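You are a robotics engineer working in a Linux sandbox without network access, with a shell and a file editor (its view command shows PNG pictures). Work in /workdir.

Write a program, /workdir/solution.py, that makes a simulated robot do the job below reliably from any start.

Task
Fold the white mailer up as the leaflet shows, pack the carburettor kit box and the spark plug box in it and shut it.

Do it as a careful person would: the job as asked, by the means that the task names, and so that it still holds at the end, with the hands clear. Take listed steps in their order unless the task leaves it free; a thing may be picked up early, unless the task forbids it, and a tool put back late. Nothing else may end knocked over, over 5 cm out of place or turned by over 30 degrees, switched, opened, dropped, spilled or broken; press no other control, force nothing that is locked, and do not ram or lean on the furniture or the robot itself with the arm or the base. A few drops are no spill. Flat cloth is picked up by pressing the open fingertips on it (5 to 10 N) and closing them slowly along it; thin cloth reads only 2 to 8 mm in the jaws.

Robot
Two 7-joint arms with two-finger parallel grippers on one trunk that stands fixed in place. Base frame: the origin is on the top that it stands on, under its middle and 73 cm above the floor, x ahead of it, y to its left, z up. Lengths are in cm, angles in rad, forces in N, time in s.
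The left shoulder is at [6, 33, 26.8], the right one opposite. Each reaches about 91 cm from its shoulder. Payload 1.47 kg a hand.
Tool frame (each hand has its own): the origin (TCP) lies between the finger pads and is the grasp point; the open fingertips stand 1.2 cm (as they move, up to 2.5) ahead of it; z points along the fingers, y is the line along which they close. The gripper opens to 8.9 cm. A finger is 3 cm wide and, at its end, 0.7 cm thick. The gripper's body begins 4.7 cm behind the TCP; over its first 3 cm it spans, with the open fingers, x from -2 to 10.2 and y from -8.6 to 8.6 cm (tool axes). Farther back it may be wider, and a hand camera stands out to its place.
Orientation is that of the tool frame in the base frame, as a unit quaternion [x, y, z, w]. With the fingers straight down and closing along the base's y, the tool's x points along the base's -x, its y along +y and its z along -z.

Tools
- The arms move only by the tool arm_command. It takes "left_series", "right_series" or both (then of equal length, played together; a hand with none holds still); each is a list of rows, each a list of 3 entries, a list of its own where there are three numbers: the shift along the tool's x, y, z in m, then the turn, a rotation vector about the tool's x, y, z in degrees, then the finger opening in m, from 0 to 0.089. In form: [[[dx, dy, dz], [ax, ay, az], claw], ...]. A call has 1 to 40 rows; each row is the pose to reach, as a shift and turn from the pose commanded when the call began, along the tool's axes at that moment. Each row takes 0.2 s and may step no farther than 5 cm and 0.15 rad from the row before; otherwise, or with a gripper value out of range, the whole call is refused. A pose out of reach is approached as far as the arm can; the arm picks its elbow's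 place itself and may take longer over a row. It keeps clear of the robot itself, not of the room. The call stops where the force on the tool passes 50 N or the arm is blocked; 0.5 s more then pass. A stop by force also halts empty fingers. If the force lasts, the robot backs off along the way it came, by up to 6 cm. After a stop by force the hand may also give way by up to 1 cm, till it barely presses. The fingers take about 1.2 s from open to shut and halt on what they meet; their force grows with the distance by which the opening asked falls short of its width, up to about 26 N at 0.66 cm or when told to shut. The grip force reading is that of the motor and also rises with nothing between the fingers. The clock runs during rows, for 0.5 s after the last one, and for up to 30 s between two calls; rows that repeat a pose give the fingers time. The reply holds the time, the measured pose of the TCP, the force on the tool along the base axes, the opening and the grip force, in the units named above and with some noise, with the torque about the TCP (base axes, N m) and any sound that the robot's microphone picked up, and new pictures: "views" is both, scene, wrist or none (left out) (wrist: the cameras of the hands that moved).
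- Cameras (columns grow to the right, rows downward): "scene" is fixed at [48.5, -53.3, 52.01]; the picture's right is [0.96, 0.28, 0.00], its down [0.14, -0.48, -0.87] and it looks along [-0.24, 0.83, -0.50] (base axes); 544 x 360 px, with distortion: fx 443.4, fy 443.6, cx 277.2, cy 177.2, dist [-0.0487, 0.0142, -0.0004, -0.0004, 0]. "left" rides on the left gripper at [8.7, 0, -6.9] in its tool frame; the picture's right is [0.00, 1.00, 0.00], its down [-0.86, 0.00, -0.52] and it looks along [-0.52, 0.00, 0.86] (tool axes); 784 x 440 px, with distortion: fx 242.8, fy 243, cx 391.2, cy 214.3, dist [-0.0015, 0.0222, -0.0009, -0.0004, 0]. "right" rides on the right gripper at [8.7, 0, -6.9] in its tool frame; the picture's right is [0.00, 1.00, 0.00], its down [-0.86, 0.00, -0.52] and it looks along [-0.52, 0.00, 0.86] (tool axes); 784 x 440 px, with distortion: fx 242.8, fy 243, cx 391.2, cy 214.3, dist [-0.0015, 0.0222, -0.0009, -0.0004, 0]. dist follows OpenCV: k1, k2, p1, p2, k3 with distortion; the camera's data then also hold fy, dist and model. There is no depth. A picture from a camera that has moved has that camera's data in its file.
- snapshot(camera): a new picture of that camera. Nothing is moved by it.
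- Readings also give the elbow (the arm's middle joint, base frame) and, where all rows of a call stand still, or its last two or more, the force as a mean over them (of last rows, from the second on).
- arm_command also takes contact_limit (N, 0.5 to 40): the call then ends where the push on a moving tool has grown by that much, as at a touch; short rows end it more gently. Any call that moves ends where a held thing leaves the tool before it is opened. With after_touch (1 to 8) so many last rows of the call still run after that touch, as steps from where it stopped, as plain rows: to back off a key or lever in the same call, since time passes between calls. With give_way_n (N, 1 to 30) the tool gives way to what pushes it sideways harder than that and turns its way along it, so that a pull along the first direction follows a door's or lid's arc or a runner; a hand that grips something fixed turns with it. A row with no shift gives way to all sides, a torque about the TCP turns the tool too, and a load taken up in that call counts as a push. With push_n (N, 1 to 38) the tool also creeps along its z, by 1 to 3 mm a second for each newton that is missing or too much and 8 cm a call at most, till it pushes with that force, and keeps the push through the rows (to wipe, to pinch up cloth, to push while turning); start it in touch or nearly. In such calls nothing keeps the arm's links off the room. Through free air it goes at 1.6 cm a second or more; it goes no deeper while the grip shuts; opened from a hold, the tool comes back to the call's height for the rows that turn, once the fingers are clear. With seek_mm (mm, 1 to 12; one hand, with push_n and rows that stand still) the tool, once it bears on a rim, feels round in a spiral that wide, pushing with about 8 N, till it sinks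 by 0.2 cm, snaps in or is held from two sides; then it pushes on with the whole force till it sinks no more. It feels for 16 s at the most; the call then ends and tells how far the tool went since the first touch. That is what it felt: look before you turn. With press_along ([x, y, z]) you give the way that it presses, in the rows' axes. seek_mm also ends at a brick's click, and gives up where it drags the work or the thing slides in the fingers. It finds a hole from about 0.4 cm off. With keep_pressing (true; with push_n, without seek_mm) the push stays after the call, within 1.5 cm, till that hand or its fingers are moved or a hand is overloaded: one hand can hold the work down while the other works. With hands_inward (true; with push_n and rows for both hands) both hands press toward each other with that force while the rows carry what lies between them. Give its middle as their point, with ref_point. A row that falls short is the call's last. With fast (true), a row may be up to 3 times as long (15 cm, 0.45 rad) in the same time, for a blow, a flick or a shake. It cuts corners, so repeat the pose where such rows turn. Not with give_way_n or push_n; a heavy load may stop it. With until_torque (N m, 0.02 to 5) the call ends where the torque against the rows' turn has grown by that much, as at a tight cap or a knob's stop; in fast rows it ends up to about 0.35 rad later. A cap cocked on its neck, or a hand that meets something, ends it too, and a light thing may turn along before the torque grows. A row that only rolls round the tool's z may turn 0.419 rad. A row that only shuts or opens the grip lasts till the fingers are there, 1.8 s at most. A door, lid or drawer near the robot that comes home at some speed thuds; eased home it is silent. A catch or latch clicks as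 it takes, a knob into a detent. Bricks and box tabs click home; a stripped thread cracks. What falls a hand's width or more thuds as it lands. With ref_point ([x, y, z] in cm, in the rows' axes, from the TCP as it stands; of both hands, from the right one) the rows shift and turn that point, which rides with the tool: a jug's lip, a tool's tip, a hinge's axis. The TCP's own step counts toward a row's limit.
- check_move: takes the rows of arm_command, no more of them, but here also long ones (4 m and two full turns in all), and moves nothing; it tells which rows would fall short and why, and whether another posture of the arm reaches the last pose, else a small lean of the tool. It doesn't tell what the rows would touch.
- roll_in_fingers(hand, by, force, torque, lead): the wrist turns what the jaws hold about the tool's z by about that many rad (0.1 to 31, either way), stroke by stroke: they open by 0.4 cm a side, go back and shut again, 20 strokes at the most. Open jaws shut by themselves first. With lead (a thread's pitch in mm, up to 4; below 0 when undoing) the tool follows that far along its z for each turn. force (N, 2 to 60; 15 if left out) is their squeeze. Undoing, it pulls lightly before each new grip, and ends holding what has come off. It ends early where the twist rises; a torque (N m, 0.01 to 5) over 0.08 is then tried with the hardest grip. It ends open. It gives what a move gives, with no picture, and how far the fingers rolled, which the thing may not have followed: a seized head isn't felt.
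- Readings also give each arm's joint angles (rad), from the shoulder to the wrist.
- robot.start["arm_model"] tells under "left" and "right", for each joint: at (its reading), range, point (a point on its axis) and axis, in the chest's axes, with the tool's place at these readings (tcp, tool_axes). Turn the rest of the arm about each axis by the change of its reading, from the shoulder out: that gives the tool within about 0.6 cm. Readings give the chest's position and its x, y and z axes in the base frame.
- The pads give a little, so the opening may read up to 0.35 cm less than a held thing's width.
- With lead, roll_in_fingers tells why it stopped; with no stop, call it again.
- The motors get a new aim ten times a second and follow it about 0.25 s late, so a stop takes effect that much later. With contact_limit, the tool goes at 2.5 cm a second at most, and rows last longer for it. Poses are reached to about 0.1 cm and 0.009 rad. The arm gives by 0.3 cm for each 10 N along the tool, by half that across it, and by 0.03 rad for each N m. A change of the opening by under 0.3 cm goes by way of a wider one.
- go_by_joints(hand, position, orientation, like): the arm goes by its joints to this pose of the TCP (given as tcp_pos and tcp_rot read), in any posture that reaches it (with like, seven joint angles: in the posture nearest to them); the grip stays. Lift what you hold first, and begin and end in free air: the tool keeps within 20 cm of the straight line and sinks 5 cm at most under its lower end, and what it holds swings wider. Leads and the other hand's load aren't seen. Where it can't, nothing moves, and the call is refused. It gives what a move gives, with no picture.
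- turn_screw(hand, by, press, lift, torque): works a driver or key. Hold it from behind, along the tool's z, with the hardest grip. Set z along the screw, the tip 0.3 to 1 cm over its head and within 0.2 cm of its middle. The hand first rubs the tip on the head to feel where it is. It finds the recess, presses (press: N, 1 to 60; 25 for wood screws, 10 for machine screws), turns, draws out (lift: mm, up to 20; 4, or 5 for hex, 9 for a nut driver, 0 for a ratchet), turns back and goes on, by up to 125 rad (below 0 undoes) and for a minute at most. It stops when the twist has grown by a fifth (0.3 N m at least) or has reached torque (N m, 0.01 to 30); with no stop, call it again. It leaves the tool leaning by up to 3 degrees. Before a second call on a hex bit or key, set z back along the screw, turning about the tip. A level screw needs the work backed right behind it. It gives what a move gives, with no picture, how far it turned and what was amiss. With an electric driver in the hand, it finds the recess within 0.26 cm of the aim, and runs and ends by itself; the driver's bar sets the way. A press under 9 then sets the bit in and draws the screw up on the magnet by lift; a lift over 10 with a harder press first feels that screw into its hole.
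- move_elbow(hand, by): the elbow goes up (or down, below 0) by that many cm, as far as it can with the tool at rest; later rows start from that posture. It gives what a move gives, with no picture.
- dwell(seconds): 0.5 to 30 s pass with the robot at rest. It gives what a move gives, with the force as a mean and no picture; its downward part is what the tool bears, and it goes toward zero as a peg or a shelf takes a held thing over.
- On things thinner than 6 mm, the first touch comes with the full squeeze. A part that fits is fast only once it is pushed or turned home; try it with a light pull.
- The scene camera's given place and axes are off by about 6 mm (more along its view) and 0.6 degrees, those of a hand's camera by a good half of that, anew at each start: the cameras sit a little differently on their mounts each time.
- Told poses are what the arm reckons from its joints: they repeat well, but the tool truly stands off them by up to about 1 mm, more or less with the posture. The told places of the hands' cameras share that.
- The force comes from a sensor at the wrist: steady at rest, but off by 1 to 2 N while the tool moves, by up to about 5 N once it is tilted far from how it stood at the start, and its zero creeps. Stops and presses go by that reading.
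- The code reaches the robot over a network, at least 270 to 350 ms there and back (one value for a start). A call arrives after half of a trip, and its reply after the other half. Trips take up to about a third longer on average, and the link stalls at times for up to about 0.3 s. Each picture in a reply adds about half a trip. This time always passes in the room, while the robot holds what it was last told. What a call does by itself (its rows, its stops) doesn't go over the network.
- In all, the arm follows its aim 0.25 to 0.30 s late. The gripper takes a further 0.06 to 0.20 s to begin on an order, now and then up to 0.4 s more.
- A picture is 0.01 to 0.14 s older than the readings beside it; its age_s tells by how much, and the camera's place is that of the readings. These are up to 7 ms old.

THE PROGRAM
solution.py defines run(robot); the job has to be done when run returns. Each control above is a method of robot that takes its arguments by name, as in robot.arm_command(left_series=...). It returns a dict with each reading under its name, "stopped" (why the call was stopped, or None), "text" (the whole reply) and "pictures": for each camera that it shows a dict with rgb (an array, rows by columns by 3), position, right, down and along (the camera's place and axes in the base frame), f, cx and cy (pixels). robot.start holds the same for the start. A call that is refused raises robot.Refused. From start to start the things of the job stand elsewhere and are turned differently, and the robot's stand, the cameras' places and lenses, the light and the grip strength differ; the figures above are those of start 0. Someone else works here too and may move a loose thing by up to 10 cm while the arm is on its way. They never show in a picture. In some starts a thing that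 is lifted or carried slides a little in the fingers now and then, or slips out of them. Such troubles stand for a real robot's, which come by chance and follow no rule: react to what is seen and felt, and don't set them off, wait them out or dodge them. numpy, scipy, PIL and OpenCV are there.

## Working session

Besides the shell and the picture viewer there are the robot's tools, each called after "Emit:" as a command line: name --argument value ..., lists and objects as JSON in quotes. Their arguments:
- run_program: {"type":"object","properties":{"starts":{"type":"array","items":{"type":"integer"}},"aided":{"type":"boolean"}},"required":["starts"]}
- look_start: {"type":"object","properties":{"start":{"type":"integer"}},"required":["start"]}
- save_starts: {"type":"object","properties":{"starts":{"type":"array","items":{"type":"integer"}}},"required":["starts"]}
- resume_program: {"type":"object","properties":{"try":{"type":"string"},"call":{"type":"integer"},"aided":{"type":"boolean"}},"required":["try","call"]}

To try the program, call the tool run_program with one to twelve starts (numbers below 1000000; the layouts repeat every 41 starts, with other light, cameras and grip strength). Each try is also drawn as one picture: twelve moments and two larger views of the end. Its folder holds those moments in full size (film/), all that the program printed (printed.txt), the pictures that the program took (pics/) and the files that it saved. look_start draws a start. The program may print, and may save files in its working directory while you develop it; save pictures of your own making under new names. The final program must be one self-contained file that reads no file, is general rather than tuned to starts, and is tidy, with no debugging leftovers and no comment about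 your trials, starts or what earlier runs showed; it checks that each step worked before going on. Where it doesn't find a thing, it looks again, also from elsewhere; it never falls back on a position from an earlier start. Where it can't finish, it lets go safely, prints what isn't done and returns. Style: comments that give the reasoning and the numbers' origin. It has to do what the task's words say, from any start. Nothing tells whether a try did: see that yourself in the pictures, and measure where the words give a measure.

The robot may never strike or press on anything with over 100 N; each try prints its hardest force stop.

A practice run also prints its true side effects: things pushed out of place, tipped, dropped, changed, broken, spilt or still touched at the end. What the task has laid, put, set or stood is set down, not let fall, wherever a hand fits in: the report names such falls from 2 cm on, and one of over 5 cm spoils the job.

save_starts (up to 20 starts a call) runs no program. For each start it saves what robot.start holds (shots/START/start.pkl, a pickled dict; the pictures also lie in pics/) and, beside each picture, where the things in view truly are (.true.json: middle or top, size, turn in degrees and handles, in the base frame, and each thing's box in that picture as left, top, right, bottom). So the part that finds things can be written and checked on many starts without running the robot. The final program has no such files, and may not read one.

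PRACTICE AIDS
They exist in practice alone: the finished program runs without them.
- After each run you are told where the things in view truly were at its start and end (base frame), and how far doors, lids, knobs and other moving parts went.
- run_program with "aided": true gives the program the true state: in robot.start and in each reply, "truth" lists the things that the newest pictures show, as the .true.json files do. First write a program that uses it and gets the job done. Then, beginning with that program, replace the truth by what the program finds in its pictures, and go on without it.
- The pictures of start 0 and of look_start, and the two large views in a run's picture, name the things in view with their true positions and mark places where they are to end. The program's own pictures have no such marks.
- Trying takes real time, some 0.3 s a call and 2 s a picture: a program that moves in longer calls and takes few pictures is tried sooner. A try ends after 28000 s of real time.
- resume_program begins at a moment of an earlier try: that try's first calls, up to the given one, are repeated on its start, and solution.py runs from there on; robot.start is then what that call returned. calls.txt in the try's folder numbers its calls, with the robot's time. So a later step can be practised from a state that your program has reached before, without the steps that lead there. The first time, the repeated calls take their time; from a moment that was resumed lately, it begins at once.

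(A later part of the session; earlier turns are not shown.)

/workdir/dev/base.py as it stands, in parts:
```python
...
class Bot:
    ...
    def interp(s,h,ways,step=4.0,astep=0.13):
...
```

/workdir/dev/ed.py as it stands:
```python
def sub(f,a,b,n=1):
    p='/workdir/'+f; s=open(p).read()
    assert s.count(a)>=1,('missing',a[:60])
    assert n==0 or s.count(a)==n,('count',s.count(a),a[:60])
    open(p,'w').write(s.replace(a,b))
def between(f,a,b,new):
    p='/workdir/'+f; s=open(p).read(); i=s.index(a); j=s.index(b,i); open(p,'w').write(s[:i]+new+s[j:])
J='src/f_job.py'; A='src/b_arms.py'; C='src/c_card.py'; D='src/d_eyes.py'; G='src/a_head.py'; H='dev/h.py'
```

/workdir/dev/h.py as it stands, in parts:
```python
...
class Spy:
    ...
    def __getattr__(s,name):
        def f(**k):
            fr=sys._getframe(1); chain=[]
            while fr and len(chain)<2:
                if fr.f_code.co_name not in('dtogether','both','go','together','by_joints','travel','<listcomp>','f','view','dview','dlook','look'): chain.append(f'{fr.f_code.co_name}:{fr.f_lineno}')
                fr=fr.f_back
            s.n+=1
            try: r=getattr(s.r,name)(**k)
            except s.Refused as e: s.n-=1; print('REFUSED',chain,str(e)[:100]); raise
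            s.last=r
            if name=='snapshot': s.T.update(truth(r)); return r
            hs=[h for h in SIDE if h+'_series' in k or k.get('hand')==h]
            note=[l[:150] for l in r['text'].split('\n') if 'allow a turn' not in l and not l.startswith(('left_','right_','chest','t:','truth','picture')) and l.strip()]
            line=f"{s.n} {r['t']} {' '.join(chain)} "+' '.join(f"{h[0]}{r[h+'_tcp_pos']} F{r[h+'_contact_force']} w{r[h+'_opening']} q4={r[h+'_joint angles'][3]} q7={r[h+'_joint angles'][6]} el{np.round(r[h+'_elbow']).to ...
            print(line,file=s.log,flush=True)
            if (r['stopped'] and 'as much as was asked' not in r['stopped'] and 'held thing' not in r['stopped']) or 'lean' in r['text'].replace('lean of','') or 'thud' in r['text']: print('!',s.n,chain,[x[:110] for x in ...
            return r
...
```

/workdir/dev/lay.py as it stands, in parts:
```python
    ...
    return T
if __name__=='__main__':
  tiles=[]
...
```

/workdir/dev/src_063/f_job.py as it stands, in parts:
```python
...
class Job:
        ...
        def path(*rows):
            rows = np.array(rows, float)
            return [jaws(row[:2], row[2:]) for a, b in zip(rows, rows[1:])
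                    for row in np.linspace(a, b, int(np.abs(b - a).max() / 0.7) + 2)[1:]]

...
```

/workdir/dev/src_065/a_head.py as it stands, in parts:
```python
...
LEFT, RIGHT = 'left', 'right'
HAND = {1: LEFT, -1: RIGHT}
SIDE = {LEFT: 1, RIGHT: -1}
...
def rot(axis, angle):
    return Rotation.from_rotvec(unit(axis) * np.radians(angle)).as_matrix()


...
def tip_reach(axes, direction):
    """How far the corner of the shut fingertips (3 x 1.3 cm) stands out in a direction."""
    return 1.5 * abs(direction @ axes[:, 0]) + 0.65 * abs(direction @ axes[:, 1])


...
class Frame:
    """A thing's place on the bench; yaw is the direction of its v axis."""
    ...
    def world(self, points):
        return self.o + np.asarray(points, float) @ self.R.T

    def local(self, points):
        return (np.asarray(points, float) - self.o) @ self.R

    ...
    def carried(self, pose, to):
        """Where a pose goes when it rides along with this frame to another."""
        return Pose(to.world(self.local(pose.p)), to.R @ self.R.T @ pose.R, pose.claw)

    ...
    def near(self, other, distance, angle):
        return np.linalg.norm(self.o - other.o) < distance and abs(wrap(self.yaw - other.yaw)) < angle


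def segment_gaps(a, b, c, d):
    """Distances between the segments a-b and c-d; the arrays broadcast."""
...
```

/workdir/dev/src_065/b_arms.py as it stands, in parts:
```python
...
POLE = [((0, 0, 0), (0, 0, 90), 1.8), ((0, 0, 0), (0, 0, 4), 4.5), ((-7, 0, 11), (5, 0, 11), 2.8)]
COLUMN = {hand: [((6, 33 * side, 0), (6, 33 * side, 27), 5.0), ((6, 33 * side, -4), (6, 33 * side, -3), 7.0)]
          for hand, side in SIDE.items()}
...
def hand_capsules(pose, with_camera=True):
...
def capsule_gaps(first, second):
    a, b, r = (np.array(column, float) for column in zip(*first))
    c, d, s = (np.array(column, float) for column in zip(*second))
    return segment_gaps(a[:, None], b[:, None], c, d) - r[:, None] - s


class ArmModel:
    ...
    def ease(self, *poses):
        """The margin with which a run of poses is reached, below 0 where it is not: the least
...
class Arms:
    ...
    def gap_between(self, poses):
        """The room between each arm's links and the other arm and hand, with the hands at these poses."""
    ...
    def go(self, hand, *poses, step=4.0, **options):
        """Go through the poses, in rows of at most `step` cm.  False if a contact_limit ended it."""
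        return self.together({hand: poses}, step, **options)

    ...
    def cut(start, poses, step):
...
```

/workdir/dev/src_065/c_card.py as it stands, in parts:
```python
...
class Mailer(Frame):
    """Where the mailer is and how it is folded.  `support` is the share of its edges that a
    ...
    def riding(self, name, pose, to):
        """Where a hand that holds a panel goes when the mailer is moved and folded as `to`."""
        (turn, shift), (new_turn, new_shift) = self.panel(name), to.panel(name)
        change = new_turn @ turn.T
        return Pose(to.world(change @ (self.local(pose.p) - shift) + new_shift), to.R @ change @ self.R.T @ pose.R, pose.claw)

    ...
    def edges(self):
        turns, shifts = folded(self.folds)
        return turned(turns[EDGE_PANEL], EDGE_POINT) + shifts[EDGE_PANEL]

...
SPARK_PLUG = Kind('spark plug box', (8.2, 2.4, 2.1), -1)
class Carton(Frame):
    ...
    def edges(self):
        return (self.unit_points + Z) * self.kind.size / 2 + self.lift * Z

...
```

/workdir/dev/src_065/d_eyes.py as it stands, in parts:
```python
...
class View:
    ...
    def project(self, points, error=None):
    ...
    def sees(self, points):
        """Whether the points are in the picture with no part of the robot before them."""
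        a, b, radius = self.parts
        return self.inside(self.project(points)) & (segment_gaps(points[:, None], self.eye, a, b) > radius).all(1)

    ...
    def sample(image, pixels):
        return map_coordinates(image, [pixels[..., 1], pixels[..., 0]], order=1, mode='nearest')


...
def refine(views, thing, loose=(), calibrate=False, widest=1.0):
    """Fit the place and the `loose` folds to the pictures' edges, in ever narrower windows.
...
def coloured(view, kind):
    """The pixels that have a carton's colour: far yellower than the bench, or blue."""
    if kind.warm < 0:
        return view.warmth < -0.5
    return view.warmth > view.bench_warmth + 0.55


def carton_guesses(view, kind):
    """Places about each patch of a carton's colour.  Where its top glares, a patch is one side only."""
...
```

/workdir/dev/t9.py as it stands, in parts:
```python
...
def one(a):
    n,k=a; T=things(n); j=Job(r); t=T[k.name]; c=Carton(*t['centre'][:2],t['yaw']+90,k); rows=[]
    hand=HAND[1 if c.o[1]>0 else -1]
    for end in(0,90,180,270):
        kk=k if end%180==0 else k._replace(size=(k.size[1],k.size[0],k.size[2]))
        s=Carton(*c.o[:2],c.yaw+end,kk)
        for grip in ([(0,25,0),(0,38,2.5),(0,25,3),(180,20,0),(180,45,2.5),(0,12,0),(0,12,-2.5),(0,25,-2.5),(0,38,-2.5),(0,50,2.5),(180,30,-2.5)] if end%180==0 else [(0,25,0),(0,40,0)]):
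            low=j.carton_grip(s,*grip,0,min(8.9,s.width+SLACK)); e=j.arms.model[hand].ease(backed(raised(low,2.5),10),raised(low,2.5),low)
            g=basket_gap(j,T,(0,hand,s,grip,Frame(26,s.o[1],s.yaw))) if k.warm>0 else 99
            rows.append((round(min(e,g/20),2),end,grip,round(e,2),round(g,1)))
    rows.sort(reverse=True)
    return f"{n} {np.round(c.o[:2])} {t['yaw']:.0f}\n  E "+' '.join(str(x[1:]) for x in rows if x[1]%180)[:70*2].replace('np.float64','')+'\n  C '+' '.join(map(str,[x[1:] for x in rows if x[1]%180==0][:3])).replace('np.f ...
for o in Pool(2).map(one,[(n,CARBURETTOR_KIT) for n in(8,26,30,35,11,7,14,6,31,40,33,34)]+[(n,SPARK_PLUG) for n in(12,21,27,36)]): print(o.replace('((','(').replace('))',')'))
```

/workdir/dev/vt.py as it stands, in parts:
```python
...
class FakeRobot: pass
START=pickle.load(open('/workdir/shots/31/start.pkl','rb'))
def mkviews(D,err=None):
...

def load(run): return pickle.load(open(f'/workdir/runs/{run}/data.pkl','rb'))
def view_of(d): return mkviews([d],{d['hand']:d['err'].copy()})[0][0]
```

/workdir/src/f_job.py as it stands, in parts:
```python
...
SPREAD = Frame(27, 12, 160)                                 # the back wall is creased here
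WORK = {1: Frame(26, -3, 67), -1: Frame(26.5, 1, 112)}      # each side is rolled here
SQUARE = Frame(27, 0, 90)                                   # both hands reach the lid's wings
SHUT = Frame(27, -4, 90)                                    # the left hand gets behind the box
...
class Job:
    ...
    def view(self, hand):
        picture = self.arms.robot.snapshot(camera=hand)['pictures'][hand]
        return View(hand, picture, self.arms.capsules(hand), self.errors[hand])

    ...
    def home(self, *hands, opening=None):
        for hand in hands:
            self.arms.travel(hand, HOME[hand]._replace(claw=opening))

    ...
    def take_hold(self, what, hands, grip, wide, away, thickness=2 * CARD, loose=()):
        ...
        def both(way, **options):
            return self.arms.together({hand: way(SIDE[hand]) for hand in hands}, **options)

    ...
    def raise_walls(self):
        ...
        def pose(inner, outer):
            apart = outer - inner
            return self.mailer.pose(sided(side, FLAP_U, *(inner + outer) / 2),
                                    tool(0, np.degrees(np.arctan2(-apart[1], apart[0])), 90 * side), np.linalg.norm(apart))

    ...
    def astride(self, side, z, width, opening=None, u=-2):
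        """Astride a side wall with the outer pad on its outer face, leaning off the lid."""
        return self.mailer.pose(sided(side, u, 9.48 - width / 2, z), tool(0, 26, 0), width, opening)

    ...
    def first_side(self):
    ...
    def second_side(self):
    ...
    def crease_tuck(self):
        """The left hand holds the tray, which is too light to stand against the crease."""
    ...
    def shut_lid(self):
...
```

```bash
cd /workdir/dev; cat > dry.py <<'E'
# dry run: records every commanded pose with the mailer's state
import sys,pickle,glob
exec(''.join(open(f).read() for f in sorted(glob.glob('/workdir/src/[a-y]_*.py'))))
START=pickle.load(open('/workdir/shots/31/start.pkl','rb'))
class FR:
    start=START
    class Refused(Exception): pass
def need(ok,why): pass
REC=[]
def who():
    fr=sys._getframe(2); ch=[]
    while fr and len(ch)<3:
        if fr.f_code.co_name not in('both','go','together','travel','<listcomp>','<module>','play','carry','slide','bend'): ch.append(fr.f_code.co_name)
        fr=fr.f_back
    return '<'.join(ch)
class DryArms(Arms):
    def together(s,ways,step=4.,**o):
        paths={h:s.cut(s.aim[h],p,4) for h,p in ways.items()}; n=max(map(len,paths.values())); w=who()
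        for i in range(n):
            for h,p in paths.items(): s.aim[h]=p[min(i,len(p)-1)]
            REC.append((w,tuple(paths),dict(s.aim),s.job.mailer))
        s.heard='click'; return True
    def by_joints(s,h,p): s.aim[h]=p._replace(claw=s.aim[h].claw); REC.append((who(),(h,),dict(s.aim),s.job.mailer)); return True
    def dwell(s,t): pass
    def force(s,h): return np.zeros(3)
class DryJob(Job):
    def __init__(s,M):
        Job.__init__(s,FR); s.arms=DryArms(FR); s.arms.job=s; s.go=s.arms.go; s.mailer=M
    def look(s,*h,**k): return s.mailer
    def pinches(s,*a): return True
    def holds(s,*a): return True
    def press(s,hand,u,v,axes,force): s.go(hand,s.mailer.pose([u,v,.3+tip_reach(axes,Z)],axes))
    def push_on(s,*a): return 0
    def press_top(s,side,width,force,idle): s.go(HAND[side],s.astride(side,1.2,width))
    def make_room(s): pass
    def carry(s,hand,panel,*goals):
        M,a=s.mailer,s.arms.aim[hand]
        for g in goals: s.mailer=g; s.go(hand,M.riding(panel,a,g))
def leaflet_gap(P,c,yaw):
    F=Frame(*c,yaw); L=F.local(P)   # u points to the robot
    a=np.array([9.65,0]); b=np.array([-9.65,26.5]); q=L[:,[0,2]]; n=np.array([26.5,19.3])/np.hypot(26.5,19.3)
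    d=np.maximum((q-a)@n,q[:,1]-26.5); s=np.abs(L[:,1])-21
    return np.where((d>0)&(s>0),np.hypot(d,s),np.maximum(d,s))
def box_gap(P,c,half):
    o=np.abs(P-c)-half; return np.linalg.norm(np.maximum(o,0),axis=1)+np.minimum(o.max(1),0)
OBST={'L10':lambda P:leaflet_gap(P,(51.9,5),-85),'L23':lambda P:leaflet_gap(P,(52.3,22.4),-99),'L38':lambda P:leaflet_gap(P,(52.1,15.8),-99),
      'B':lambda P:box_gap(P,np.array([32.5,-33,0]),np.array([11.5,15,8.5]))}
def hand_pts(p):
    C=hand_capsules(p); f=np.linspace(0,1,4)[:,None]
    return np.vstack([a+(b-a)*f for a,b,r in C]),np.repeat([r for a,b,r in C],4)
def table(ease=True):
    out={}; A=DryArms(FR); last={}
    for i,(w,hs,aim,M) in enumerate(REC):
        if not out or list(out)[-1][0]!=w: out[w,i]={}
        o=out[list(out)[-1]]
        def put(k,v): o[k]=min(o.get(k,99),v)
        for h in hs:
            P,r=hand_pts(aim[h])
            for k,f in OBST.items(): put(k+h[0],(f(P)-r).min())
            if ease and (h not in last or np.linalg.norm(last[h].p-aim[h].p)>2 or np.abs(last[h].R-aim[h].R).max()>.2): put('e'+h[0],A.model[h].ease(aim[h])*10); last[h]=aim[h]
        E=M.world(M.edges())
        for k,f in OBST.items(): put(k+'m',f(E).min())
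        up=E[E[:,2]>1]
        if len(up): put('pole',capsule_gaps([(p,p,0) for p in up],POLE+COLUMN[LEFT]+COLUMN[RIGHT]).min())
    for (w,i),o in out.items():
        bad={k:round(v,1) for k,v in o.items() if v<(1.2 if k[0]!='e' else .5)}
        if bad: print(w,' '.join(f'{k}={v}' for k,v in bad.items()))
def play(M):
    REC.clear(); j=DryJob(M); j.home(LEFT,RIGHT,opening=8.9); j.raise_walls(); j.first_side(); j.second_side(); j.crease_tuck(); j.shut_lid(); return j
if __name__=='__main__':
    play(Mailer(20,10,80,{})); table()
E
time python dry.py
```

```text
crease_walls<raise_walls L10l=0.8 L23l=1.1 L10m=-6.2 L23m=-7.2 L38m=-6.7 er=-0.6
press<crease_walls<raise_walls er=0.2 L10m=-6.2 L23m=-7.2 L38m=-6.7
crease_walls<raise_walls L10m=-6.2 L23m=-7.2 L38m=-6.7 er=-0.7
home<crease_walls<raise_walls L10m=-6.2 L23m=-7.2 L38m=-6.7
crease_walls<raise_walls L10l=0.9 L10m=-6.2 L23m=-7.2 L38m=-6.7
raise_walls L23l=0.2 L38l=0.8 L10m=-5.6 L23m=-5.0 L38m=-6.7 Bm=-3.5
let_go<raise_walls L23l=-0.4 L38l=0.1 Bm=-3.5
raise_walls Bm=-3.5
take_hold<take_front_wall<hold_front_upright Bm=-3.5
hold_front_upright<first_side Bm=-3.5
fold_ears<clasp_ears<first_side L10r=-2.4 Br=-6.3 Bm=-3.5
clasp_ears<first_side Br=-0.7 Bm=-3.5
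let_go<clasp_ears<first_side Bm=-3.5
first_side Bm=-6.2 Br=0.1
fold_ears<first_side L10l=-4.2 L23l=-4.6 L38l=-3.9 Bm=-2.6
raise_flap<roll_flap<first_side L10l=-3.6 L23l=-2.0 L38l=-1.4 Bm=-2.6 Br=-0.7
roll_flap<first_side Bm=-2.6
latch<first_side Bm=-2.6
press_top<latch<first_side Bm=-2.6
latch<first_side Bm=-2.6
press_top<latch<first_side Bm=-2.6
latch<first_side Bm=-2.6
first_side Bm=-2.6
let_go<first_side Br=-0.6 Bm=-2.6
first_side Bm=-2.6
second_side Bm=-6.2 Br=-4.6
raise_flap<roll_flap<second_side Br=-6.5 Bm=-3.5
roll_flap<second_side Bm=-3.5
take_hold<crease_tuck Br=1.0
carry_by_wings<enter_wings<shut_lid L23l=-0.6 L38l=0.0 L38r=-0.6
let_go<shut_lid L10l=0.2 L23l=-2.0 L38l=-1.3
shut_lid L10l=0.4 L23l=-1.2 L38l=-0.5 Br=-0.0
real	0m9.255s
user	0m9.224s
sys	0m0.123s
```

```bash
cd /workdir/dev; nproc; cat > opt.py <<'E'
from dry import *
import dry, multiprocessing as mp
play(Mailer(20,10,80,{}))
A=DryArms(FR)
ST={'SPREAD':SPREAD,'W-':WORK[-1],'W+':WORK[1],'SQ':SQUARE,'SHUT':SHUT}
def gather(F):
    poses={h:[] for h in SIDE}; E=[]; lastM=None
    for w,hs,aim,M in REC:
        if not M.near(F,.01,.01) or w.startswith('home'): continue
        for h in hs:
            p=aim[h]
            if p.p[2]>17.5 and F is not SPREAD or (F is SPREAD and h==RIGHT and p.p[2]>12): continue
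            if not any(np.linalg.norm(q.p-p.p)<3 and np.abs(q.R-p.R).max()<.25 for q,_ in poses[h]): poses[h].append((p,w))
        if M is not lastM: E.append(M.edges()[::3]); lastM=M
    E=np.unique(np.round(np.vstack(E)*2)/2,axis=0)
    if F is SPREAD:
        fl=Mailer(0,0,90,{'front':-15}).edges()[::3]; fl=fl[fl[:,0]>-5.2]
        E=np.vstack([E]+[(fl-[-5.15,0,0])@rot(-Y,a).T+[-5.15,0,0] for a in range(10,146,15)])
    H=[hand_pts(p) for h in SIDE for p,_ in poses[h]]
    return poses,E,F.local(np.vstack([a for a,_ in H])),np.concatenate([r for _,r in H])
def obst(G,E,P,r,keys):
    W,Wm=G.world(P),G.world(E); up=Wm[Wm[:,2]>1]
    a,b,rr=(np.array(c,float) for c in zip(*(POLE+COLUMN[LEFT]+COLUMN[RIGHT])))
    o={k:min((OBST[k](W)-r).min(),OBST[k](Wm).min()) for k in keys}; o['pole']=(segment_gaps(up[:,None],up[:,None],a,b)-rr).min()
    return o
def ease(args):
    name,c=args; F=ST[name]; G=Frame(*c); poses=GA[name][0]
    return {h:min((round(A.model[h].ease(F.carried(p,G)),2),w) for p,w in poses[h]) for h in SIDE}
GA={n:gather(F) for n,F in ST.items()}
if __name__=='__main__':
  for name in sys.argv[2:]:
    F=ST[name]; poses,E,P,r=GA[name]; keys=sys.argv[1].split(',')
    print(name,[len(v) for v in poses.values()],'now',{k:round(v,1) for k,v in obst(F,E,P,r,keys).items()},ease((name,(*F.o[:2],F.yaw))))
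    C=[(x,y,F.yaw+a) for x in np.arange(12,29,1.5) for y in np.arange(-8,24,2) for a in range(-40,41,8)]
    S=[min(obst(Frame(*c),E,P,r,keys).values()) for c in C]
    idx=np.argsort(S)[::-1]; idx=[i for i in idx if S[i]>-1.0][:120] or idx[:20]
    with mp.Pool() as pool: R=pool.map(ease,[(name,C[i]) for i in idx])
    res=sorted(zip(idx,R),key=lambda t:-min(S[t[0]]/15,*[v[0] for v in t[1].values()]))
    for i,e in res[:6]: print('  ',np.array(C[i]),{k:round(float(v),1) for k,v in obst(Frame(*C[i]),E,P,r,keys).items()},e)
E
time OMP_NUM_THREADS=1 python opt.py L10,L23,L38,B SPREAD W- W+ SQ SHUT 2>&1 | sed 's/np.float64//g'
```

```text
2
SPREAD [12, 5] now {'L10': (-6.1), 'L23': (-7.1), 'L38': (-6.7), 'B': (2.4), 'pole': (1.4)} {'left': ((0.41), 'crease_walls<raise_walls'), 'right': ((-0.06), 'crease_walls<raise_walls')}
   [ 19.5  16.  160. ] {'L10': -0.3, 'L23': -0.9, 'L38': -0.2, 'B': 7.8, 'pole': -0.5} {'left': ((0.12), 'crease_walls<raise_walls'), 'right': ((-0.05), 'crease_walls<raise_walls')}
   [ 19.5  18.  160. ] {'L10': -0.5, 'L23': -0.6, 'L38': 0.0, 'B': 9.6, 'pole': -0.9} {'left': ((0.09), 'crease_walls<raise_walls'), 'right': ((-0.07), 'press<crease_walls<raise_walls')}
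   [ 19.5  18.  184. ] {'L10': -0.9, 'L23': -0.8, 'L38': -0.1, 'B': 8.6, 'pole': -0.9} {'left': ((-0.11), 'crease_walls<raise_walls'), 'right': ((0.14), 'crease_walls<raise_walls')}
   [ 18.  16. 160.] {'L10': 0.9, 'L23': 0.3, 'L38': 1.0, 'B': 8.5, 'pole': -1.0} {'left': ((0.07), 'crease_walls<raise_walls'), 'right': ((-0.13), 'press<crease_walls<raise_walls')}
   [ 18.  18. 184.] {'L10': 0.3, 'L23': 0.4, 'L38': 1.1, 'B': 8.7, 'pole': -0.9} {'left': ((-0.17), 'crease_walls<raise_walls'), 'right': ((0.11), 'crease_walls<raise_walls')}
   [ 25.5   8.  128. ] {'L10': 0.2, 'L23': -0.4, 'L38': -0.5, 'B': 0.4, 'pole': 0.6} {'left': ((-0.11), 'crease_walls<raise_walls'), 'right': ((-0.19), 'press<crease_walls<raise_walls')}
W- [21, 41] now {'L10': (-2.4), 'L23': (-0.1), 'L38': (0.6), 'B': (-6.5), 'pole': (7.7)} {'left': ((0.11), 'let_go<clasp_ears<first_side'), 'right': ((0.29), 'fold_ears<clasp_ears<first_side')}
   [24. 22. 88.] {'L10': 3.4, 'L23': 3.4, 'L38': 3.0, 'B': 1.0, 'pole': 1.8} {'left': ((0.15), 'hold_front_upright<first_side'), 'right': ((0.04), 'fold_ears<clasp_ears<first_side')}
   [24. 22. 96.] {'L10': 3.0, 'L23': 1.5, 'L38': 0.6, 'B': 1.2, 'pole': 1.8} {'left': ((0.08), 'hold_front_upright<first_side'), 'right': ((0.05), 'crease_tuck')}
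   [22.5 22.  96. ] {'L10': 4.2, 'L23': 2.6, 'L38': 1.8, 'B': 1.2, 'pole': 0.3} {'left': ((0.02), 'hold_front_upright<first_side'), 'right': ((0.0), 'crease_tuck')}
   [25.5 22.  88. ] {'L10': 2.2, 'L23': 2.2, 'L38': 1.8, 'B': 1.0, 'pole': 3.1} {'left': ((0.2), 'hold_front_upright<first_side'), 'right': ((-0.01), 'crease_tuck')}
   [24. 20. 96.] {'L10': 3.1, 'L23': 1.2, 'L38': 0.3, 'B': -0.4, 'pole': 1.7} {'left': ((0.06), 'hold_front_upright<first_side'), 'right': ((0.02), 'crease_tuck')}
   [22.5 20.  96. ] {'L10': 4.3, 'L23': 2.5, 'L38': 1.5, 'B': -0.4, 'pole': 0.2} {'left': ((0.0), 'hold_front_upright<first_side'), 'right': ((0.02), 'crease_tuck')}
W+ [30, 4] now {'L10': (-4.2), 'L23': (-4.6), 'L38': (-3.9), 'B': (-2.6), 'pole': (12.0)} {'left': ((0.29), 'fold_ears<first_side'), 'right': ((0.36), 'first_side')}
   [27. 22. 91.] {'L10': 4.9, 'L23': 4.5, 'L38': 5.2, 'B': 17.4, 'pole': 9.1} {'left': ((0.08), 'roll_flap<first_side'), 'right': ((1.21), 'first_side')}
   [27. 20. 91.] {'L10': 5.0, 'L23': 4.3, 'L38': 5.0, 'B': 15.4, 'pole': 9.2} {'left': ((0.08), 'roll_flap<first_side'), 'right': ((1.15), 'first_side')}
   [25.5 22.  83. ] {'L10': 6.8, 'L23': 4.1, 'L38': 5.2, 'B': 17.2, 'pole': 9.2} {'left': ((0.08), 'roll_flap<first_side'), 'right': ((1.04), 'first_side')}
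   [27. 18. 91.] {'L10': 5.2, 'L23': 4.0, 'L38': 4.7, 'B': 13.4, 'pole': 9.5} {'left': ((0.08), 'roll_flap<first_side'), 'right': ((1.1), 'first_side')}
   [25.5 20.  83. ] {'L10': 6.3, 'L23': 3.9, 'L38': 4.9, 'B': 15.2, 'pole': 9.2} {'left': ((0.08), 'roll_flap<first_side'), 'right': ((0.99), 'first_side')}
   [24. 14. 83.] {'L10': 4.8, 'L23': 4.3, 'L38': 5.0, 'B': 9.2, 'pole': 8.8} {'left': ((0.07), 'fold_ears<first_side'), 'right': ((0.79), 'first_side')}
SQ [11, 8] now {'L10': (1.3), 'L23': (-0.6), 'L38': (-0.6), 'B': (2.6), 'pole': (14.8)} {'left': ((0.31), 'take_hold<enter_wings<shut_lid'), 'right': ((0.31), 'take_hold<enter_wings<shut_lid')}
   [19.5  6.  82. ] {'L10': 6.3, 'L23': 5.5, 'L38': 6.1, 'B': 6.2, 'pole': 6.2} {'left': ((0.12), 'take_hold<enter_wings<shut_lid'), 'right': ((0.26), 'take_hold<enter_wings<shut_lid')}
   [21. 10. 82.] {'L10': 4.8, 'L23': 4.8, 'L38': 5.4, 'B': 9.8, 'pole': 7.1} {'left': ((0.12), 'take_hold<enter_wings<shut_lid'), 'right': ((0.29), 'take_hold<enter_wings<shut_lid')}
   [21. 12. 82.] {'L10': 4.7, 'L23': 5.1, 'L38': 5.5, 'B': 11.7, 'pole': 6.9} {'left': ((0.11), 'take_hold<enter_wings<shut_lid'), 'right': ((0.28), 'take_hold<enter_wings<shut_lid')}
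   [19.5  8.  82. ] {'L10': 6.2, 'L23': 5.8, 'L38': 6.3, 'B': 8.0, 'pole': 6.1} {'left': ((0.1), 'take_hold<enter_wings<shut_lid'), 'right': ((0.25), 'take_hold<enter_wings<shut_lid')}
   [19.5 10.  82. ] {'L10': 6.0, 'L23': 6.0, 'L38': 6.6, 'B': 9.8, 'pole': 5.7} {'left': ((0.09), 'take_hold<enter_wings<shut_lid'), 'right': ((0.24), 'take_hold<enter_wings<shut_lid')}
   [19.5  4.  90. ] {'L10': 7.0, 'L23': 5.9, 'L38': 5.1, 'B': 5.2, 'pole': 7.7} {'left': ((0.09), 'take_hold<enter_wings<shut_lid'), 'right': ((0.24), 'take_hold<enter_wings<shut_lid')}
SHUT [13, 10] now {'L10': (0.2), 'L23': (-2.0), 'L38': (-1.3), 'B': (0.5), 'pole': (14.8)} {'left': ((0.15), 'shut_lid'), 'right': ((0.13), 'shut_lid')}
   [16.5  2.  90. ] {'L10': 8.2, 'L23': 7.2, 'L38': 6.1, 'B': 6.0, 'pole': 5.1} {'left': ((-0.07), 'shut_lid'), 'right': ((-0.03), 'shut_lid')}
   [18.  2. 90.] {'L10': 7.0, 'L23': 6.0, 'L38': 4.9, 'B': 6.0, 'pole': 6.4} {'left': ((-0.06), 'shut_lid'), 'right': ((-0.08), 'shut_lid')}
   [16.5  4.  90. ] {'L10': 8.1, 'L23': 7.2, 'L38': 6.2, 'B': 8.0, 'pole': 5.1} {'left': ((-0.1), 'shut_lid'), 'right': ((0.05), 'shut_lid')}
   [18.  4. 90.] {'L10': 6.9, 'L23': 6.1, 'L38': 5.0, 'B': 8.0, 'pole': 6.4} {'left': ((-0.11), 'shut_lid'), 'right': ((-0.0), 'shut_lid')}
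   [16.5  4.  98. ] {'L10': 8.3, 'L23': 5.6, 'L38': 5.8, 'B': 9.1, 'pole': 5.5} {'left': ((-0.13), 'shut_lid'), 'right': ((0.04), 'shut_lid')}
   [18.  4. 82.] {'L10': 6.1, 'L23': 5.2, 'L38': 5.8, 'B': 6.0, 'pole': 5.8} {'left': ((-0.14), 'shut_lid'), 'right': ((0.12), 'shut_lid')}
real	2m0.578s
user	3m13.329s
sys	0m0.189s
```

```bash
cd /workdir/dev; ls -d ../runs/067*/*; cat > t12.py <<'E'
from vt import *
import os
def cands(view,kind):
    mask=np.float32(coloured(view,kind))
    for guess in carton_guesses(view,kind):
        c=refine([view],guess,widest=.6); corners=c.edges()[c.unit_points[:,2]==1]
        top,around=c.world(corners*[.8,.7,1]),c.world(corners*[1.5,2.5,1])
        inner,outer=(view.sample(mask,view.project(p)).mean() for p in(top,around))
        wi,wo=view.sample(view.warmth,view.project(top)),view.sample(view.warmth,view.project(around))
        if c.support>.6-.25*inner and outer<.35 and view.sees(top).mean()>.7:
            yield c,inner,outer,np.median(wi),np.percentile(wi,15),(wo>0.25).mean(),view.bench_warmth
for run in sorted(glob.glob('/workdir/runs/06[345]_*'))[::2]:
    if not os.path.exists(run+'/data.pkl'): continue
    D=load(run.split('/')[-1]); 
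    for d in D[:8]:
        v=view_of(d); t=d['truth'].get(SPARK_PLUG.name)
        for c,*f in cands(v,SPARK_PLUG):
            ok=t and np.linalg.norm(c.o[:2]-t['centre'][:2])<2.5
            if not ok or f[4]<.7 or f[3]>-.9: print(run[-8:],d['call'],'TRUE ' if ok else 'false',np.round(c.o[:2]),f'{c.support:.2f}',np.round(f,2))
E
time python t12.py
```

```text
../runs/067_start10/calls.txt
../runs/067_start10/film
../runs/067_start10/film.png
../runs/067_start10/log.txt
../runs/067_start10/pics
../runs/067_start10/printed.txt
../runs/067_start10/solution.py
../runs/067_start23/calls.txt
../runs/067_start23/film
../runs/067_start23/film.png
../runs/067_start23/log.txt
../runs/067_start23/pics
../runs/067_start23/printed.txt
../runs/067_start23/solution.py
../runs/067_start38/calls.txt
../runs/067_start38/film
../runs/067_start38/film.png
../runs/067_start38/log.txt
../runs/067_start38/pics
../runs/067_start38/printed.txt
../runs/067_start38/solution.py
3_start0 8 TRUE  [33. -7.] 0.80 [ 0.29  0.   -0.13 -0.73  0.85  0.51]
3_start0 8 TRUE  [33. -7.] 0.80 [ 0.29  0.   -0.13 -0.73  0.85  0.51]
3_start0 8 TRUE  [33. -7.] 0.70 [ 0.34  0.   -0.27 -0.75  0.92  0.51]
3_start0 10 TRUE  [33. -6.] 0.99 [ 0.74  0.   -0.67 -0.78  1.    0.52]
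3_start0 10 TRUE  [33. -6.] 0.99 [ 0.74  0.   -0.67 -0.78  1.    0.52]
3_start0 10 TRUE  [33. -7.] 0.62 [ 0.5   0.   -0.45 -0.67  0.96  0.52]
3_start0 12 TRUE  [33. -6.] 0.99 [ 0.76  0.   -0.71 -0.83  0.77  0.52]
3_start0 12 TRUE  [33. -6.] 0.99 [ 0.76  0.   -0.71 -0.83  0.77  0.52]
3_start0 12 TRUE  [33. -7.] 0.74 [ 0.54  0.   -0.58 -0.84  0.77  0.52]
3_start0 15 TRUE  [33. -7.] 0.89 [ 0.8   0.   -0.69 -0.76  1.    0.5 ]
3_start0 15 TRUE  [33. -7.] 0.89 [ 0.8   0.   -0.7  -0.76  1.    0.5 ]
3_start0 15 TRUE  [33. -7.] 0.66 [ 0.52  0.   -0.62 -0.74  0.94  0.5 ]
3_start0 17 TRUE  [33. -7.] 0.99 [ 0.65  0.   -0.63 -0.7   0.98  0.5 ]
3_start0 17 TRUE  [33. -7.] 0.99 [ 0.65  0.   -0.63 -0.7   0.98  0.5 ]
3_start0 17 TRUE  [33. -7.] 0.62 [ 0.42  0.   -0.39 -0.7   0.9   0.5 ]
3_start0 19 TRUE  [33. -6.] 0.99 [ 0.76  0.   -0.63 -0.7   0.85  0.51]
3_start0 19 TRUE  [33. -6.] 0.99 [ 0.76  0.   -0.63 -0.7   0.85  0.51]
3_start0 19 TRUE  [33. -7.] 0.60 [ 0.46  0.02 -0.44 -0.69  0.73  0.51]
_start17 6 TRUE  [ 32. -23.] 0.65 [ 0.54  0.   -0.53 -0.77  0.75  0.41]
_start26 6 TRUE  [ 19. -22.] 0.46 [ 0.64  0.   -0.57 -0.74  0.94  0.58]
_start26 12 TRUE  [ 17. -22.] 0.94 [ 0.16  0.02 -0.02 -0.51  0.69  0.51]
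_start26 12 TRUE  [ 17. -22.] 0.94 [ 0.16  0.02 -0.02 -0.51  0.69  0.51]
_start26 15 TRUE  [ 18. -20.] 0.73 [ 0.26  0.05 -0.39 -0.67  0.85  0.54]
_start26 15 TRUE  [ 18. -20.] 0.73 [ 0.26  0.05 -0.39 -0.67  0.85  0.54]
_start26 15 TRUE  [ 18. -20.] 0.73 [ 0.26  0.05 -0.39 -0.67  0.85  0.54]
_start26 15 TRUE  [ 18. -20.] 0.73 [ 0.26  0.05 -0.39 -0.67  0.85  0.54]
_start30 6 TRUE  [ 18. -14.] 0.69 [ 0.69  0.   -0.74 -0.88  0.92  0.6 ]
_start30 6 TRUE  [ 18. -14.] 0.69 [ 0.69  0.   -0.74 -0.88  0.92  0.6 ]
_start30 6 false [  5. -74.] 0.42 [ 0.81  0.14 -0.52 -0.55  0.17  0.6 ]
_start30 6 false [  5. -74.] 0.42 [ 0.81  0.14 -0.52 -0.55  0.17  0.6 ]
_start30 8 TRUE  [ 17. -15.] 0.97 [ 0.27  0.   -0.3  -0.74  0.83  0.54]
_start30 8 TRUE  [ 17. -15.] 0.97 [ 0.27  0.   -0.3  -0.74  0.83  0.54]
_start30 8 TRUE  [ 17. -15.] 0.97 [ 0.27  0.   -0.3  -0.74  0.83  0.54]
_start30 12 TRUE  [ 18. -16.] 0.77 [ 0.25  0.   -0.27 -0.52  0.83  0.55]
_start30 12 TRUE  [ 18. -16.] 0.77 [ 0.25  0.   -0.27 -0.52  0.83  0.55]
_start30 12 TRUE  [ 18. -16.] 0.77 [ 0.25  0.   -0.27 -0.52  0.83  0.55]
_start30 19 TRUE  [ 17. -16.] 0.98 [ 0.27  0.   -0.22 -0.6   0.83  0.57]
_start30 19 TRUE  [ 17. -16.] 0.98 [ 0.27  0.   -0.22 -0.6   0.83  0.57]
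_start30 19 TRUE  [ 17. -16.] 0.97 [ 0.27  0.   -0.22 -0.6   0.83  0.57]
_start35 15 TRUE  [ 19. -28.] 0.80 [ 0.26  0.02 -0.17 -0.71  0.67  0.42]
_start35 15 TRUE  [ 19. -28.] 0.80 [ 0.26  0.02 -0.17 -0.71  0.67  0.42]
_start35 15 TRUE  [ 19. -28.] 0.84 [ 0.26  0.02 -0.16 -0.71  0.67  0.42]
4_start0 8 TRUE  [33. -7.] 0.86 [ 0.29  0.02 -0.14 -0.74  0.85  0.51]
4_start0 8 TRUE  [33. -7.] 0.86 [ 0.29  0.02 -0.14 -0.74  0.85  0.51]
4_start0 8 TRUE  [33. -7.] 0.65 [ 0.16  0.02 -0.17 -0.54  0.9   0.51]
4_start0 10 TRUE  [33. -6.] 0.99 [ 0.73  0.   -0.67 -0.77  1.    0.52]
4_start0 10 TRUE  [33. -6.] 0.99 [ 0.73  0.   -0.67 -0.77  1.    0.52]
4_start0 10 TRUE  [33. -7.] 0.62 [ 0.47  0.   -0.46 -0.67  0.96  0.52]
4_start0 12 TRUE  [33. -6.] 0.99 [ 0.77  0.   -0.71 -0.83  0.79  0.52]
4_start0 12 TRUE  [33. -6.] 0.99 [ 0.77  0.   -0.71 -0.83  0.79  0.52]
4_start0 12 TRUE  [33. -7.] 0.64 [ 0.55  0.   -0.57 -0.84  0.77  0.52]
4_start0 15 TRUE  [33. -7.] 0.91 [ 0.82  0.   -0.69 -0.75  1.    0.5 ]
4_start0 15 TRUE  [33. -7.] 0.91 [ 0.81  0.   -0.69 -0.75  1.    0.5 ]
4_start0 15 TRUE  [33. -7.] 0.69 [ 0.56  0.   -0.63 -0.75  0.96  0.5 ]
4_start0 17 TRUE  [33. -7.] 0.99 [ 0.69  0.   -0.62 -0.71  0.98  0.5 ]
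4_start0 17 TRUE  [33. -7.] 0.99 [ 0.69  0.   -0.62 -0.71  0.98  0.5 ]
4_start0 17 TRUE  [33. -7.] 0.62 [ 0.46  0.   -0.4  -0.7   0.88  0.5 ]
4_start0 19 TRUE  [33. -6.] 0.99 [ 0.77  0.   -0.64 -0.7   0.85  0.51]
4_start0 19 TRUE  [33. -6.] 0.99 [ 0.77  0.   -0.64 -0.7   0.85  0.51]
4_start0 19 TRUE  [33. -7.] 0.60 [ 0.45  0.02 -0.43 -0.69  0.69  0.51]
_start32 4 TRUE  [15. -0.] 0.67 [ 0.84  0.   -0.71 -0.98  0.19  0.35]
_start32 4 TRUE  [15. -0.] 0.67 [ 0.84  0.   -0.71 -0.98  0.19  0.35]
_start32 13 TRUE  [15. -0.] 0.55 [ 0.87  0.   -1.2  -1.42  0.54  0.37]
_start32 13 TRUE  [15. -0.] 0.60 [ 0.78  0.   -0.92 -1.41  0.56  0.37]
_start32 13 TRUE  [14. -0.] 0.62 [ 0.39  0.   -0.28 -1.08  0.54  0.37]
_start14 5 TRUE  [ 18. -10.] 0.95 [ 0.31  0.17 -0.4  -0.8   0.81  0.39]
_start14 5 TRUE  [ 18. -10.] 0.95 [ 0.31  0.17 -0.4  -0.8   0.81  0.39]
_start14 5 TRUE  [18. -9.] 0.48 [ 0.61  0.03 -0.57 -0.81  0.83  0.39]
_start14 6 TRUE  [ 19. -10.] 0.75 [ 0.53  0.   -0.51 -0.66  0.71  0.4 ]
_start14 6 TRUE  [ 19. -10.] 0.75 [ 0.53  0.   -0.51 -0.66  0.71  0.4 ]
_start14 6 TRUE  [ 19. -10.] 0.75 [ 0.53  0.   -0.51 -0.66  0.71  0.4 ]
_start14 6 TRUE  [ 19. -10.] 0.75 [ 0.53  0.   -0.51 -0.66  0.71  0.4 ]
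_start14 6 TRUE  [ 19. -10.] 0.75 [ 0.53  0.   -0.51 -0.66  0.71  0.4 ]
5_start3 6 TRUE  [ 19. -27.] 0.58 [ 0.29  0.   -0.37 -0.81  0.94  0.48]
5_start3 15 TRUE  [ 19. -25.] 0.62 [ 0.19  0.07 -0.4  -0.51  0.75  0.51]
5_start3 15 TRUE  [ 19. -25.] 0.62 [ 0.19  0.07 -0.4  -0.51  0.75  0.51]
5_start3 15 TRUE  [ 18. -26.] 0.73 [ 0.03  0.08 -0.22 -0.33  0.71  0.51]
5_start4 8 TRUE  [ 20. -16.] 0.92 [ 0.71  0.07 -0.63 -0.89  0.75  0.41]
5_start4 8 TRUE  [ 20. -16.] 0.92 [ 0.71  0.07 -0.63 -0.89  0.75  0.41]
5_start4 8 TRUE  [ 20. -16.] 0.92 [ 0.71  0.07 -0.63 -0.89  0.75  0.41]
5_start4 12 TRUE  [ 19. -17.] 0.97 [ 0.29  0.   -0.31 -0.63  1.    0.42]
5_start4 12 TRUE  [ 20. -17.] 0.68 [ 0.33  0.   -0.38 -0.64  1.    0.42]
5_start4 17 TRUE  [ 20. -16.] 0.67 [ 0.67  0.   -0.57 -0.7   0.65  0.42]
5_start4 17 TRUE  [ 20. -16.] 0.67 [ 0.67  0.   -0.57 -0.7   0.65  0.42]
5_start4 19 TRUE  [ 20. -17.] 0.95 [ 0.    0.   -0.26 -0.36  1.    0.42]
5_start4 19 TRUE  [ 19. -17.] 0.65 [ 0.    0.   -0.16 -0.35  0.96  0.42]
5_start4 19 TRUE  [ 20. -17.] 0.61 [ 0.05  0.   -0.35 -0.39  1.    0.42]
5_start7 17 TRUE  [ 27. -19.] 0.91 [ 0.59  0.   -0.59 -0.88  0.69  0.54]
5_start7 17 TRUE  [ 27. -19.] 0.91 [ 0.59  0.   -0.59 -0.88  0.69  0.54]
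5_start7 17 TRUE  [ 27. -19.] 0.58 [ 0.69  0.   -0.63 -0.88  0.73  0.54]
5_start9 5 TRUE  [  6. -18.] 0.88 [ 0.84  0.1  -0.87 -1.13  0.69  0.4 ]
5_start9 5 TRUE  [  6. -18.] 0.88 [ 0.84  0.1  -0.87 -1.13  0.69  0.4 ]
5_start9 5 false [ 1. 66.] 0.57 [ 0.23  0.14 -0.45 -0.52  0.    0.4 ]
5_start9 5 false [ 2. 68.] 0.56 [ 0.6   0.09 -0.51 -0.56  0.    0.4 ]
5_start9 8 TRUE  [  6. -18.] 0.91 [ 0.8   0.09 -0.79 -1.1   0.6   0.4 ]
5_start9 8 TRUE  [  6. -18.] 0.91 [ 0.8   0.09 -0.79 -1.1   0.6   0.4 ]
5_start9 8 TRUE  [  6. -18.] 0.91 [ 0.8   0.09 -0.79 -1.1   0.6   0.4 ]
real	0m28.118s
user	0m27.724s
sys	0m0.272s
```

```bash
cd /workdir/dev; ls ../runs/067_start23/pics | head; cat ../runs/067_start23/pics/$(ls ../runs/067_start23/pics | grep json | sed -n 3p) | head -c 600; cat > t12.py <<'E'
from vt import *
import os,json
def cands(view,kind):
    mask=np.float32(coloured(view,kind))
    for guess in carton_guesses(view,kind):
        c=refine([view],guess,widest=.6); corners=c.edges()[c.unit_points[:,2]==1]
        top,around=c.world(corners*[.8,.7,1]),c.world(corners*[1.5,2.5,1])
        inner,outer=(view.sample(mask,view.project(p)).mean() for p in(top,around))
        wo=view.sample(view.warmth,view.project(around))
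        if c.support>.6-.25*inner and outer<.35 and view.sees(top).mean()>.7:
            yield c,inner,outer,np.median(wo),view.bench_warmth
T=[];F=[]
for run in sorted(glob.glob('/workdir/runs/06[345]_*')):
    if not os.path.exists(run+'/data.pkl'): continue
    D=load(run.split('/')[-1]); 
    for d in D[:8]:
        v=view_of(d); t=d['truth'].get(SPARK_PLUG.name)
        for c,*f in cands(v,SPARK_PLUG):
            ok=t and np.linalg.norm(c.o[:2]-t['centre'][:2])<2.5
            (T if ok else F).append((round(float(f[2]),2),run[-7:],np.round(c.o[:2]).tolist(),round(float(c.support),2)))
print(sorted(T)[:8]); print(sorted(F)[::-1][:12])
E
python t12.py
```

```text
000_left.json
000_left.png
000_right.json
000_right.png
000_scene.json
000_scene.png
006_left.json
006_left.png
007_right.json
007_right.png
{"position": [-58.49, -25.28, 31.73], "right": [0.6529, -0.7574, 0.0], "down": [-0.149, -0.1284, -0.9805], "along": [0.7426, 0.6402, -0.1967], "f": 410.5, "cx": 277.2, "cy": 177.2, "fy": 410.7, "dist": [-0.0487, 0.0142, -0.0004, -0.0004, 0], "model": "radial", "age_s": 0.118}[(0.18, 'start32', [15.0, -0.0], 0.67), (0.18, 'start32', [15.0, -0.0], 0.67), (0.18, 'start32', [15.0, -0.0], 0.67), (0.18, 'start32', [15.0, -0.0], 0.67), (0.27, 'start24', [11.0, -20.0], 0.57), (0.27, 'start24', [11.0, -20.0], 0.57), (0.28, 'start14', [19.0, -10.0], 0.75), (0.28, 'start14', [19.0, -10.0], 0.75)]
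[(0.49, '_start8', [24.0, -10.0], 0.64), (0.49, '_start8', [24.0, -10.0], 0.64), (0.16, '_start1', [-6.0, 50.0], 0.62), (0.14, '_start8', [15.0, -75.0], 0.39), (0.12, '_start8', [-8.0, -75.0], 0.39), (0.1, 'start17', [-2.0, 74.0], 0.6), (-0.0, 'start30', [5.0, -74.0], 0.42), (-0.0, 'start30', [5.0, -74.0], 0.42), (-0.16, '_start9', [1.0, 66.0], 0.57), (-0.39, '_start9', [2.0, 68.0], 0.56)]
```

```bash
cd /workdir/dev; python - <<'E'
from ed import *
between(D,"            # A blue tray or shirt is as blue","                found.append(","""            # A fold of a blue shirt or the rim of a blue tray has no bench around it.
            on_bench = np.median(view.sample(view.warmth, view.project(around))) > 0.4 * view.bench_warmth
            if carton.support > (0.6 - 0.25 * inner if on_bench else 0.8) and outer < 0.35 and view.sees(top).mean() > 0.7:
""")
E
cat > opt2.py <<'E'
from dry import *
import multiprocessing as mp
play(Mailer(20,10,80,{}))
A=DryArms(FR)
ST={'SPREAD':(SPREAD,''),'W-':(WORK[-1],'side'),'TUCK':(WORK[-1],'crease_tuck'),'W+':(WORK[1],''),'SQ':(SQUARE,''),'SHUT':(SHUT,'')}
def gather(F,tag):
    poses={h:[] for h in SIDE}; E=[]; lastM=None; pairs=[]
    for w,hs,aim,M in REC:
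        if not M.near(F,.01,.01) or w.startswith('home') or tag not in w or w=='first_side' or (w=='second_side' and aim[RIGHT].p[2]>16): continue
        for h in hs:
            p=aim[h]
            if p.p[2]>17.5 and F is not SPREAD or (F is SPREAD and h==RIGHT and p.p[2]>12) or (tag=='crease_tuck' and w=='crease_tuck' and p.claw>1) or abs(F.local(p.p)[1])>26.5: continue
            if not any(np.linalg.norm(q.p-p.p)<3.5 and np.abs(q.R-p.R).max()<.3 for q,_ in poses[h]):
                poses[h].append((p,w))
                if np.linalg.norm(aim[LEFT].p-aim[RIGHT].p)<22: pairs.append(aim)
        if M is not lastM: E.append(M.edges()[::3]); lastM=M
    E=np.unique(np.round(np.vstack(E)*2)/2,axis=0)
    if F is SPREAD:
        def fl(a): e=Mailer(0,0,90,{'front':np.interp(a,[0,40,100,145],[50,15,-18,-23])}).edges()[::3]; return e[e[:,0]>-5.2]
        E=np.vstack([E]+[(fl(a)-[-5.15,0,0])@rot(-Y,a).T+[-5.15,0,0] for a in range(10,146,15)])
    H=[hand_pts(p) for h in SIDE for p,_ in poses[h]]
    return poses,E,F.local(np.vstack([a for a,_ in H])),np.concatenate([r for _,r in H]),pairs[::2]
a_,b_,r_=(np.array(c,float) for c in zip(*(POLE+COLUMN[LEFT]+COLUMN[RIGHT])))
def obst(G,E,P,r):
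    W,Wm=G.world(P),G.world(E); up=Wm[Wm[:,2]>1]
    o={k:min((f(W)-r).min(),f(Wm).min()) for k,f in OBST.items()}; g=segment_gaps(up[:,None],up[:,None],a_,b_)-r_
    i,k=np.unravel_index(g.argmin(),g.shape); o['body']=g.min()
    return {k:round(float(v),1) for k,v in o.items()},(int(k),np.round(G.local(up[i]),1).tolist())
def score(name,c,bound=-9,full=False):
    F=ST[name][0]; G=Frame(*c); poses,E,P,r,pairs=GA[name]; o,where=obst(G,E,P,r); s=min(min(o.values())/12,.25)
    e={}
    for h in SIDE:
        if s<=bound and not full: return s
        v=[(round(float(A.model[h].ease(F.carried(p,G))),2),w.split('<')[0]) for p,w in poses[h]]; e[h]=min(v); s=min(s,e[h][0]+(0.1 if name=='SPREAD' and h==RIGHT else 0))
    if full: return round(s,3),o,where,e,round(min([A.gap_between({h:F.carried(p,G) for h,p in aim.items()}) for aim in pairs]+[99]),1)
    return s
GA={n:gather(*F) for n,F in ST.items()}
def climb(args):
    name,c=args; c=np.array(c,float); best=score(name,c); rng=np.random.default_rng(0)
    for i in range(90):
        n=np.round((c+rng.normal(size=3)*[1.2,2,6]*(1-i/130))*2)/2; s=score(name,n,best)
        if s>best: best,c=s,n
    return name,c,score(name,c,full=True),score(name,(*ST[name][0].o[:2],ST[name][0].yaw),full=True)[4]
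if __name__=='__main__':
  jobs=eval(sys.argv[1])
  with mp.Pool(2) as pool:
    for r in pool.imap(climb,jobs): print(*r,flush=True)
E
time OMP_NUM_THREADS=1 python opt2.py "[('SPREAD',(18.5,16,160)),('SPREAD',(18.5,17,180)),('SPREAD',(24,10,130)),('W-',(24,22,90)),('W-',(26,26,80)),('TUCK',(24,10,112)),('W+',(25,16,85)),('W+',(23,6,75)),('SQ',(23,8,88)),('SHUT',(23,0,90))]" 2>&1 | sed 's/np.float64//g'
```

```text
SPREAD [ 18.5  17.  165.5] (0.0, {'L10': 0.0, 'L23': 0.1, 'L38': 0.8, 'B': 7.8, 'body': 0.2}, (2, [-17.0, 7.9, 11.1]), {'left': (0.02, 'crease_walls'), 'right': (-0.01, 'crease_walls')}, (12.2)) 12.2
SPREAD [ 18.5  17.  166. ] (0.0, {'L10': 0.0, 'L23': 0.1, 'L38': 0.8, 'B': 7.7, 'body': 0.1}, (2, [-16.9, 9.6, 11.0]), {'left': (0.01, 'crease_walls'), 'right': (-0.01, 'crease_walls')}, (12.2)) 12.2
SPREAD [ 24.5   7.  130.5] (-0.033, {'L10': 0.5, 'L23': 0.7, 'L38': -0.1, 'B': -0.4, 'body': -0.4}, (2, [-17.0, 7.9, 11.1]), {'left': (0.04, 'crease_walls'), 'right': (-0.13, 'press')}, (12.2)) 12.2
W- [25.  23.5 90.5] (0.13, {'L10': 4.0, 'L23': 2.1, 'L38': 1.6, 'B': 4.6, 'body': 1.9}, (3, [-12.5, 7.0, 20.0]), {'left': (0.28, 'hold_front_upright'), 'right': (0.13, 'fold_ears')}, (6.5)) 7.0
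W- [29.5 33.  80.5] (0.15, {'L10': 3.0, 'L23': 1.8, 'L38': 2.5, 'B': 11.4, 'body': 5.7}, (3, [-12.5, -4.0, 21.0]), {'left': (0.57, 'raise_flap'), 'right': (0.17, 'raise_flap')}, (3.9)) 7.0
TUCK [ 24.5  12.5 117.5] (0.25, {'L10': 7.1, 'L23': 4.7, 'L38': 5.4, 'B': 3.0, 'body': 8.3}, (3, [-5.5, 13.5, 11.5]), {'left': (0.25, 'take_hold'), 'right': (0.76, 'crease_tuck')}, (8.4)) 8.4
W+ [29.  17.  88.5] (0.2, {'L10': 3.9, 'L23': 2.6, 'L38': 3.3, 'B': 12.4, 'body': 12.0}, (4, [-5.5, 13.5, 3.0]), {'left': (0.2, 'roll_flap'), 'right': (1.04, 'raise_flap')}, (6.8)) 6.8
W+ [18.5  8.  69. ] (0.117, {'L10': 1.4, 'L23': 3.4, 'L38': 4.1, 'B': 6.8, 'body': 1.4}, (2, [-6.0, -13.5, 12.5]), {'left': (0.12, 'fold_ears'), 'right': (0.41, 'raise_flap')}, (6.8)) 6.8
SQ [24.  13.5 77. ] (0.21, {'L10': 2.6, 'L23': 2.6, 'L38': 3.3, 'B': 13.9, 'body': 8.9}, (2, [-4.5, -13.5, 11.0]), {'left': (0.21, 'take_hold'), 'right': (0.23, 'take_hold')}, (4.7)) 4.7
SHUT [23.5 -2.5 91. ] (0.1, {'L10': 3.0, 'L23': 1.2, 'L38': 1.6, 'B': 1.7, 'body': 11.4}, (2, [-5.0, 3.0, 6.5]), {'left': (0.1, 'shut_lid'), 'right': (0.12, 'shut_lid')}, (5.8)) 5.8
real	0m54.226s
user	1m38.491s
sys	0m0.245s
```

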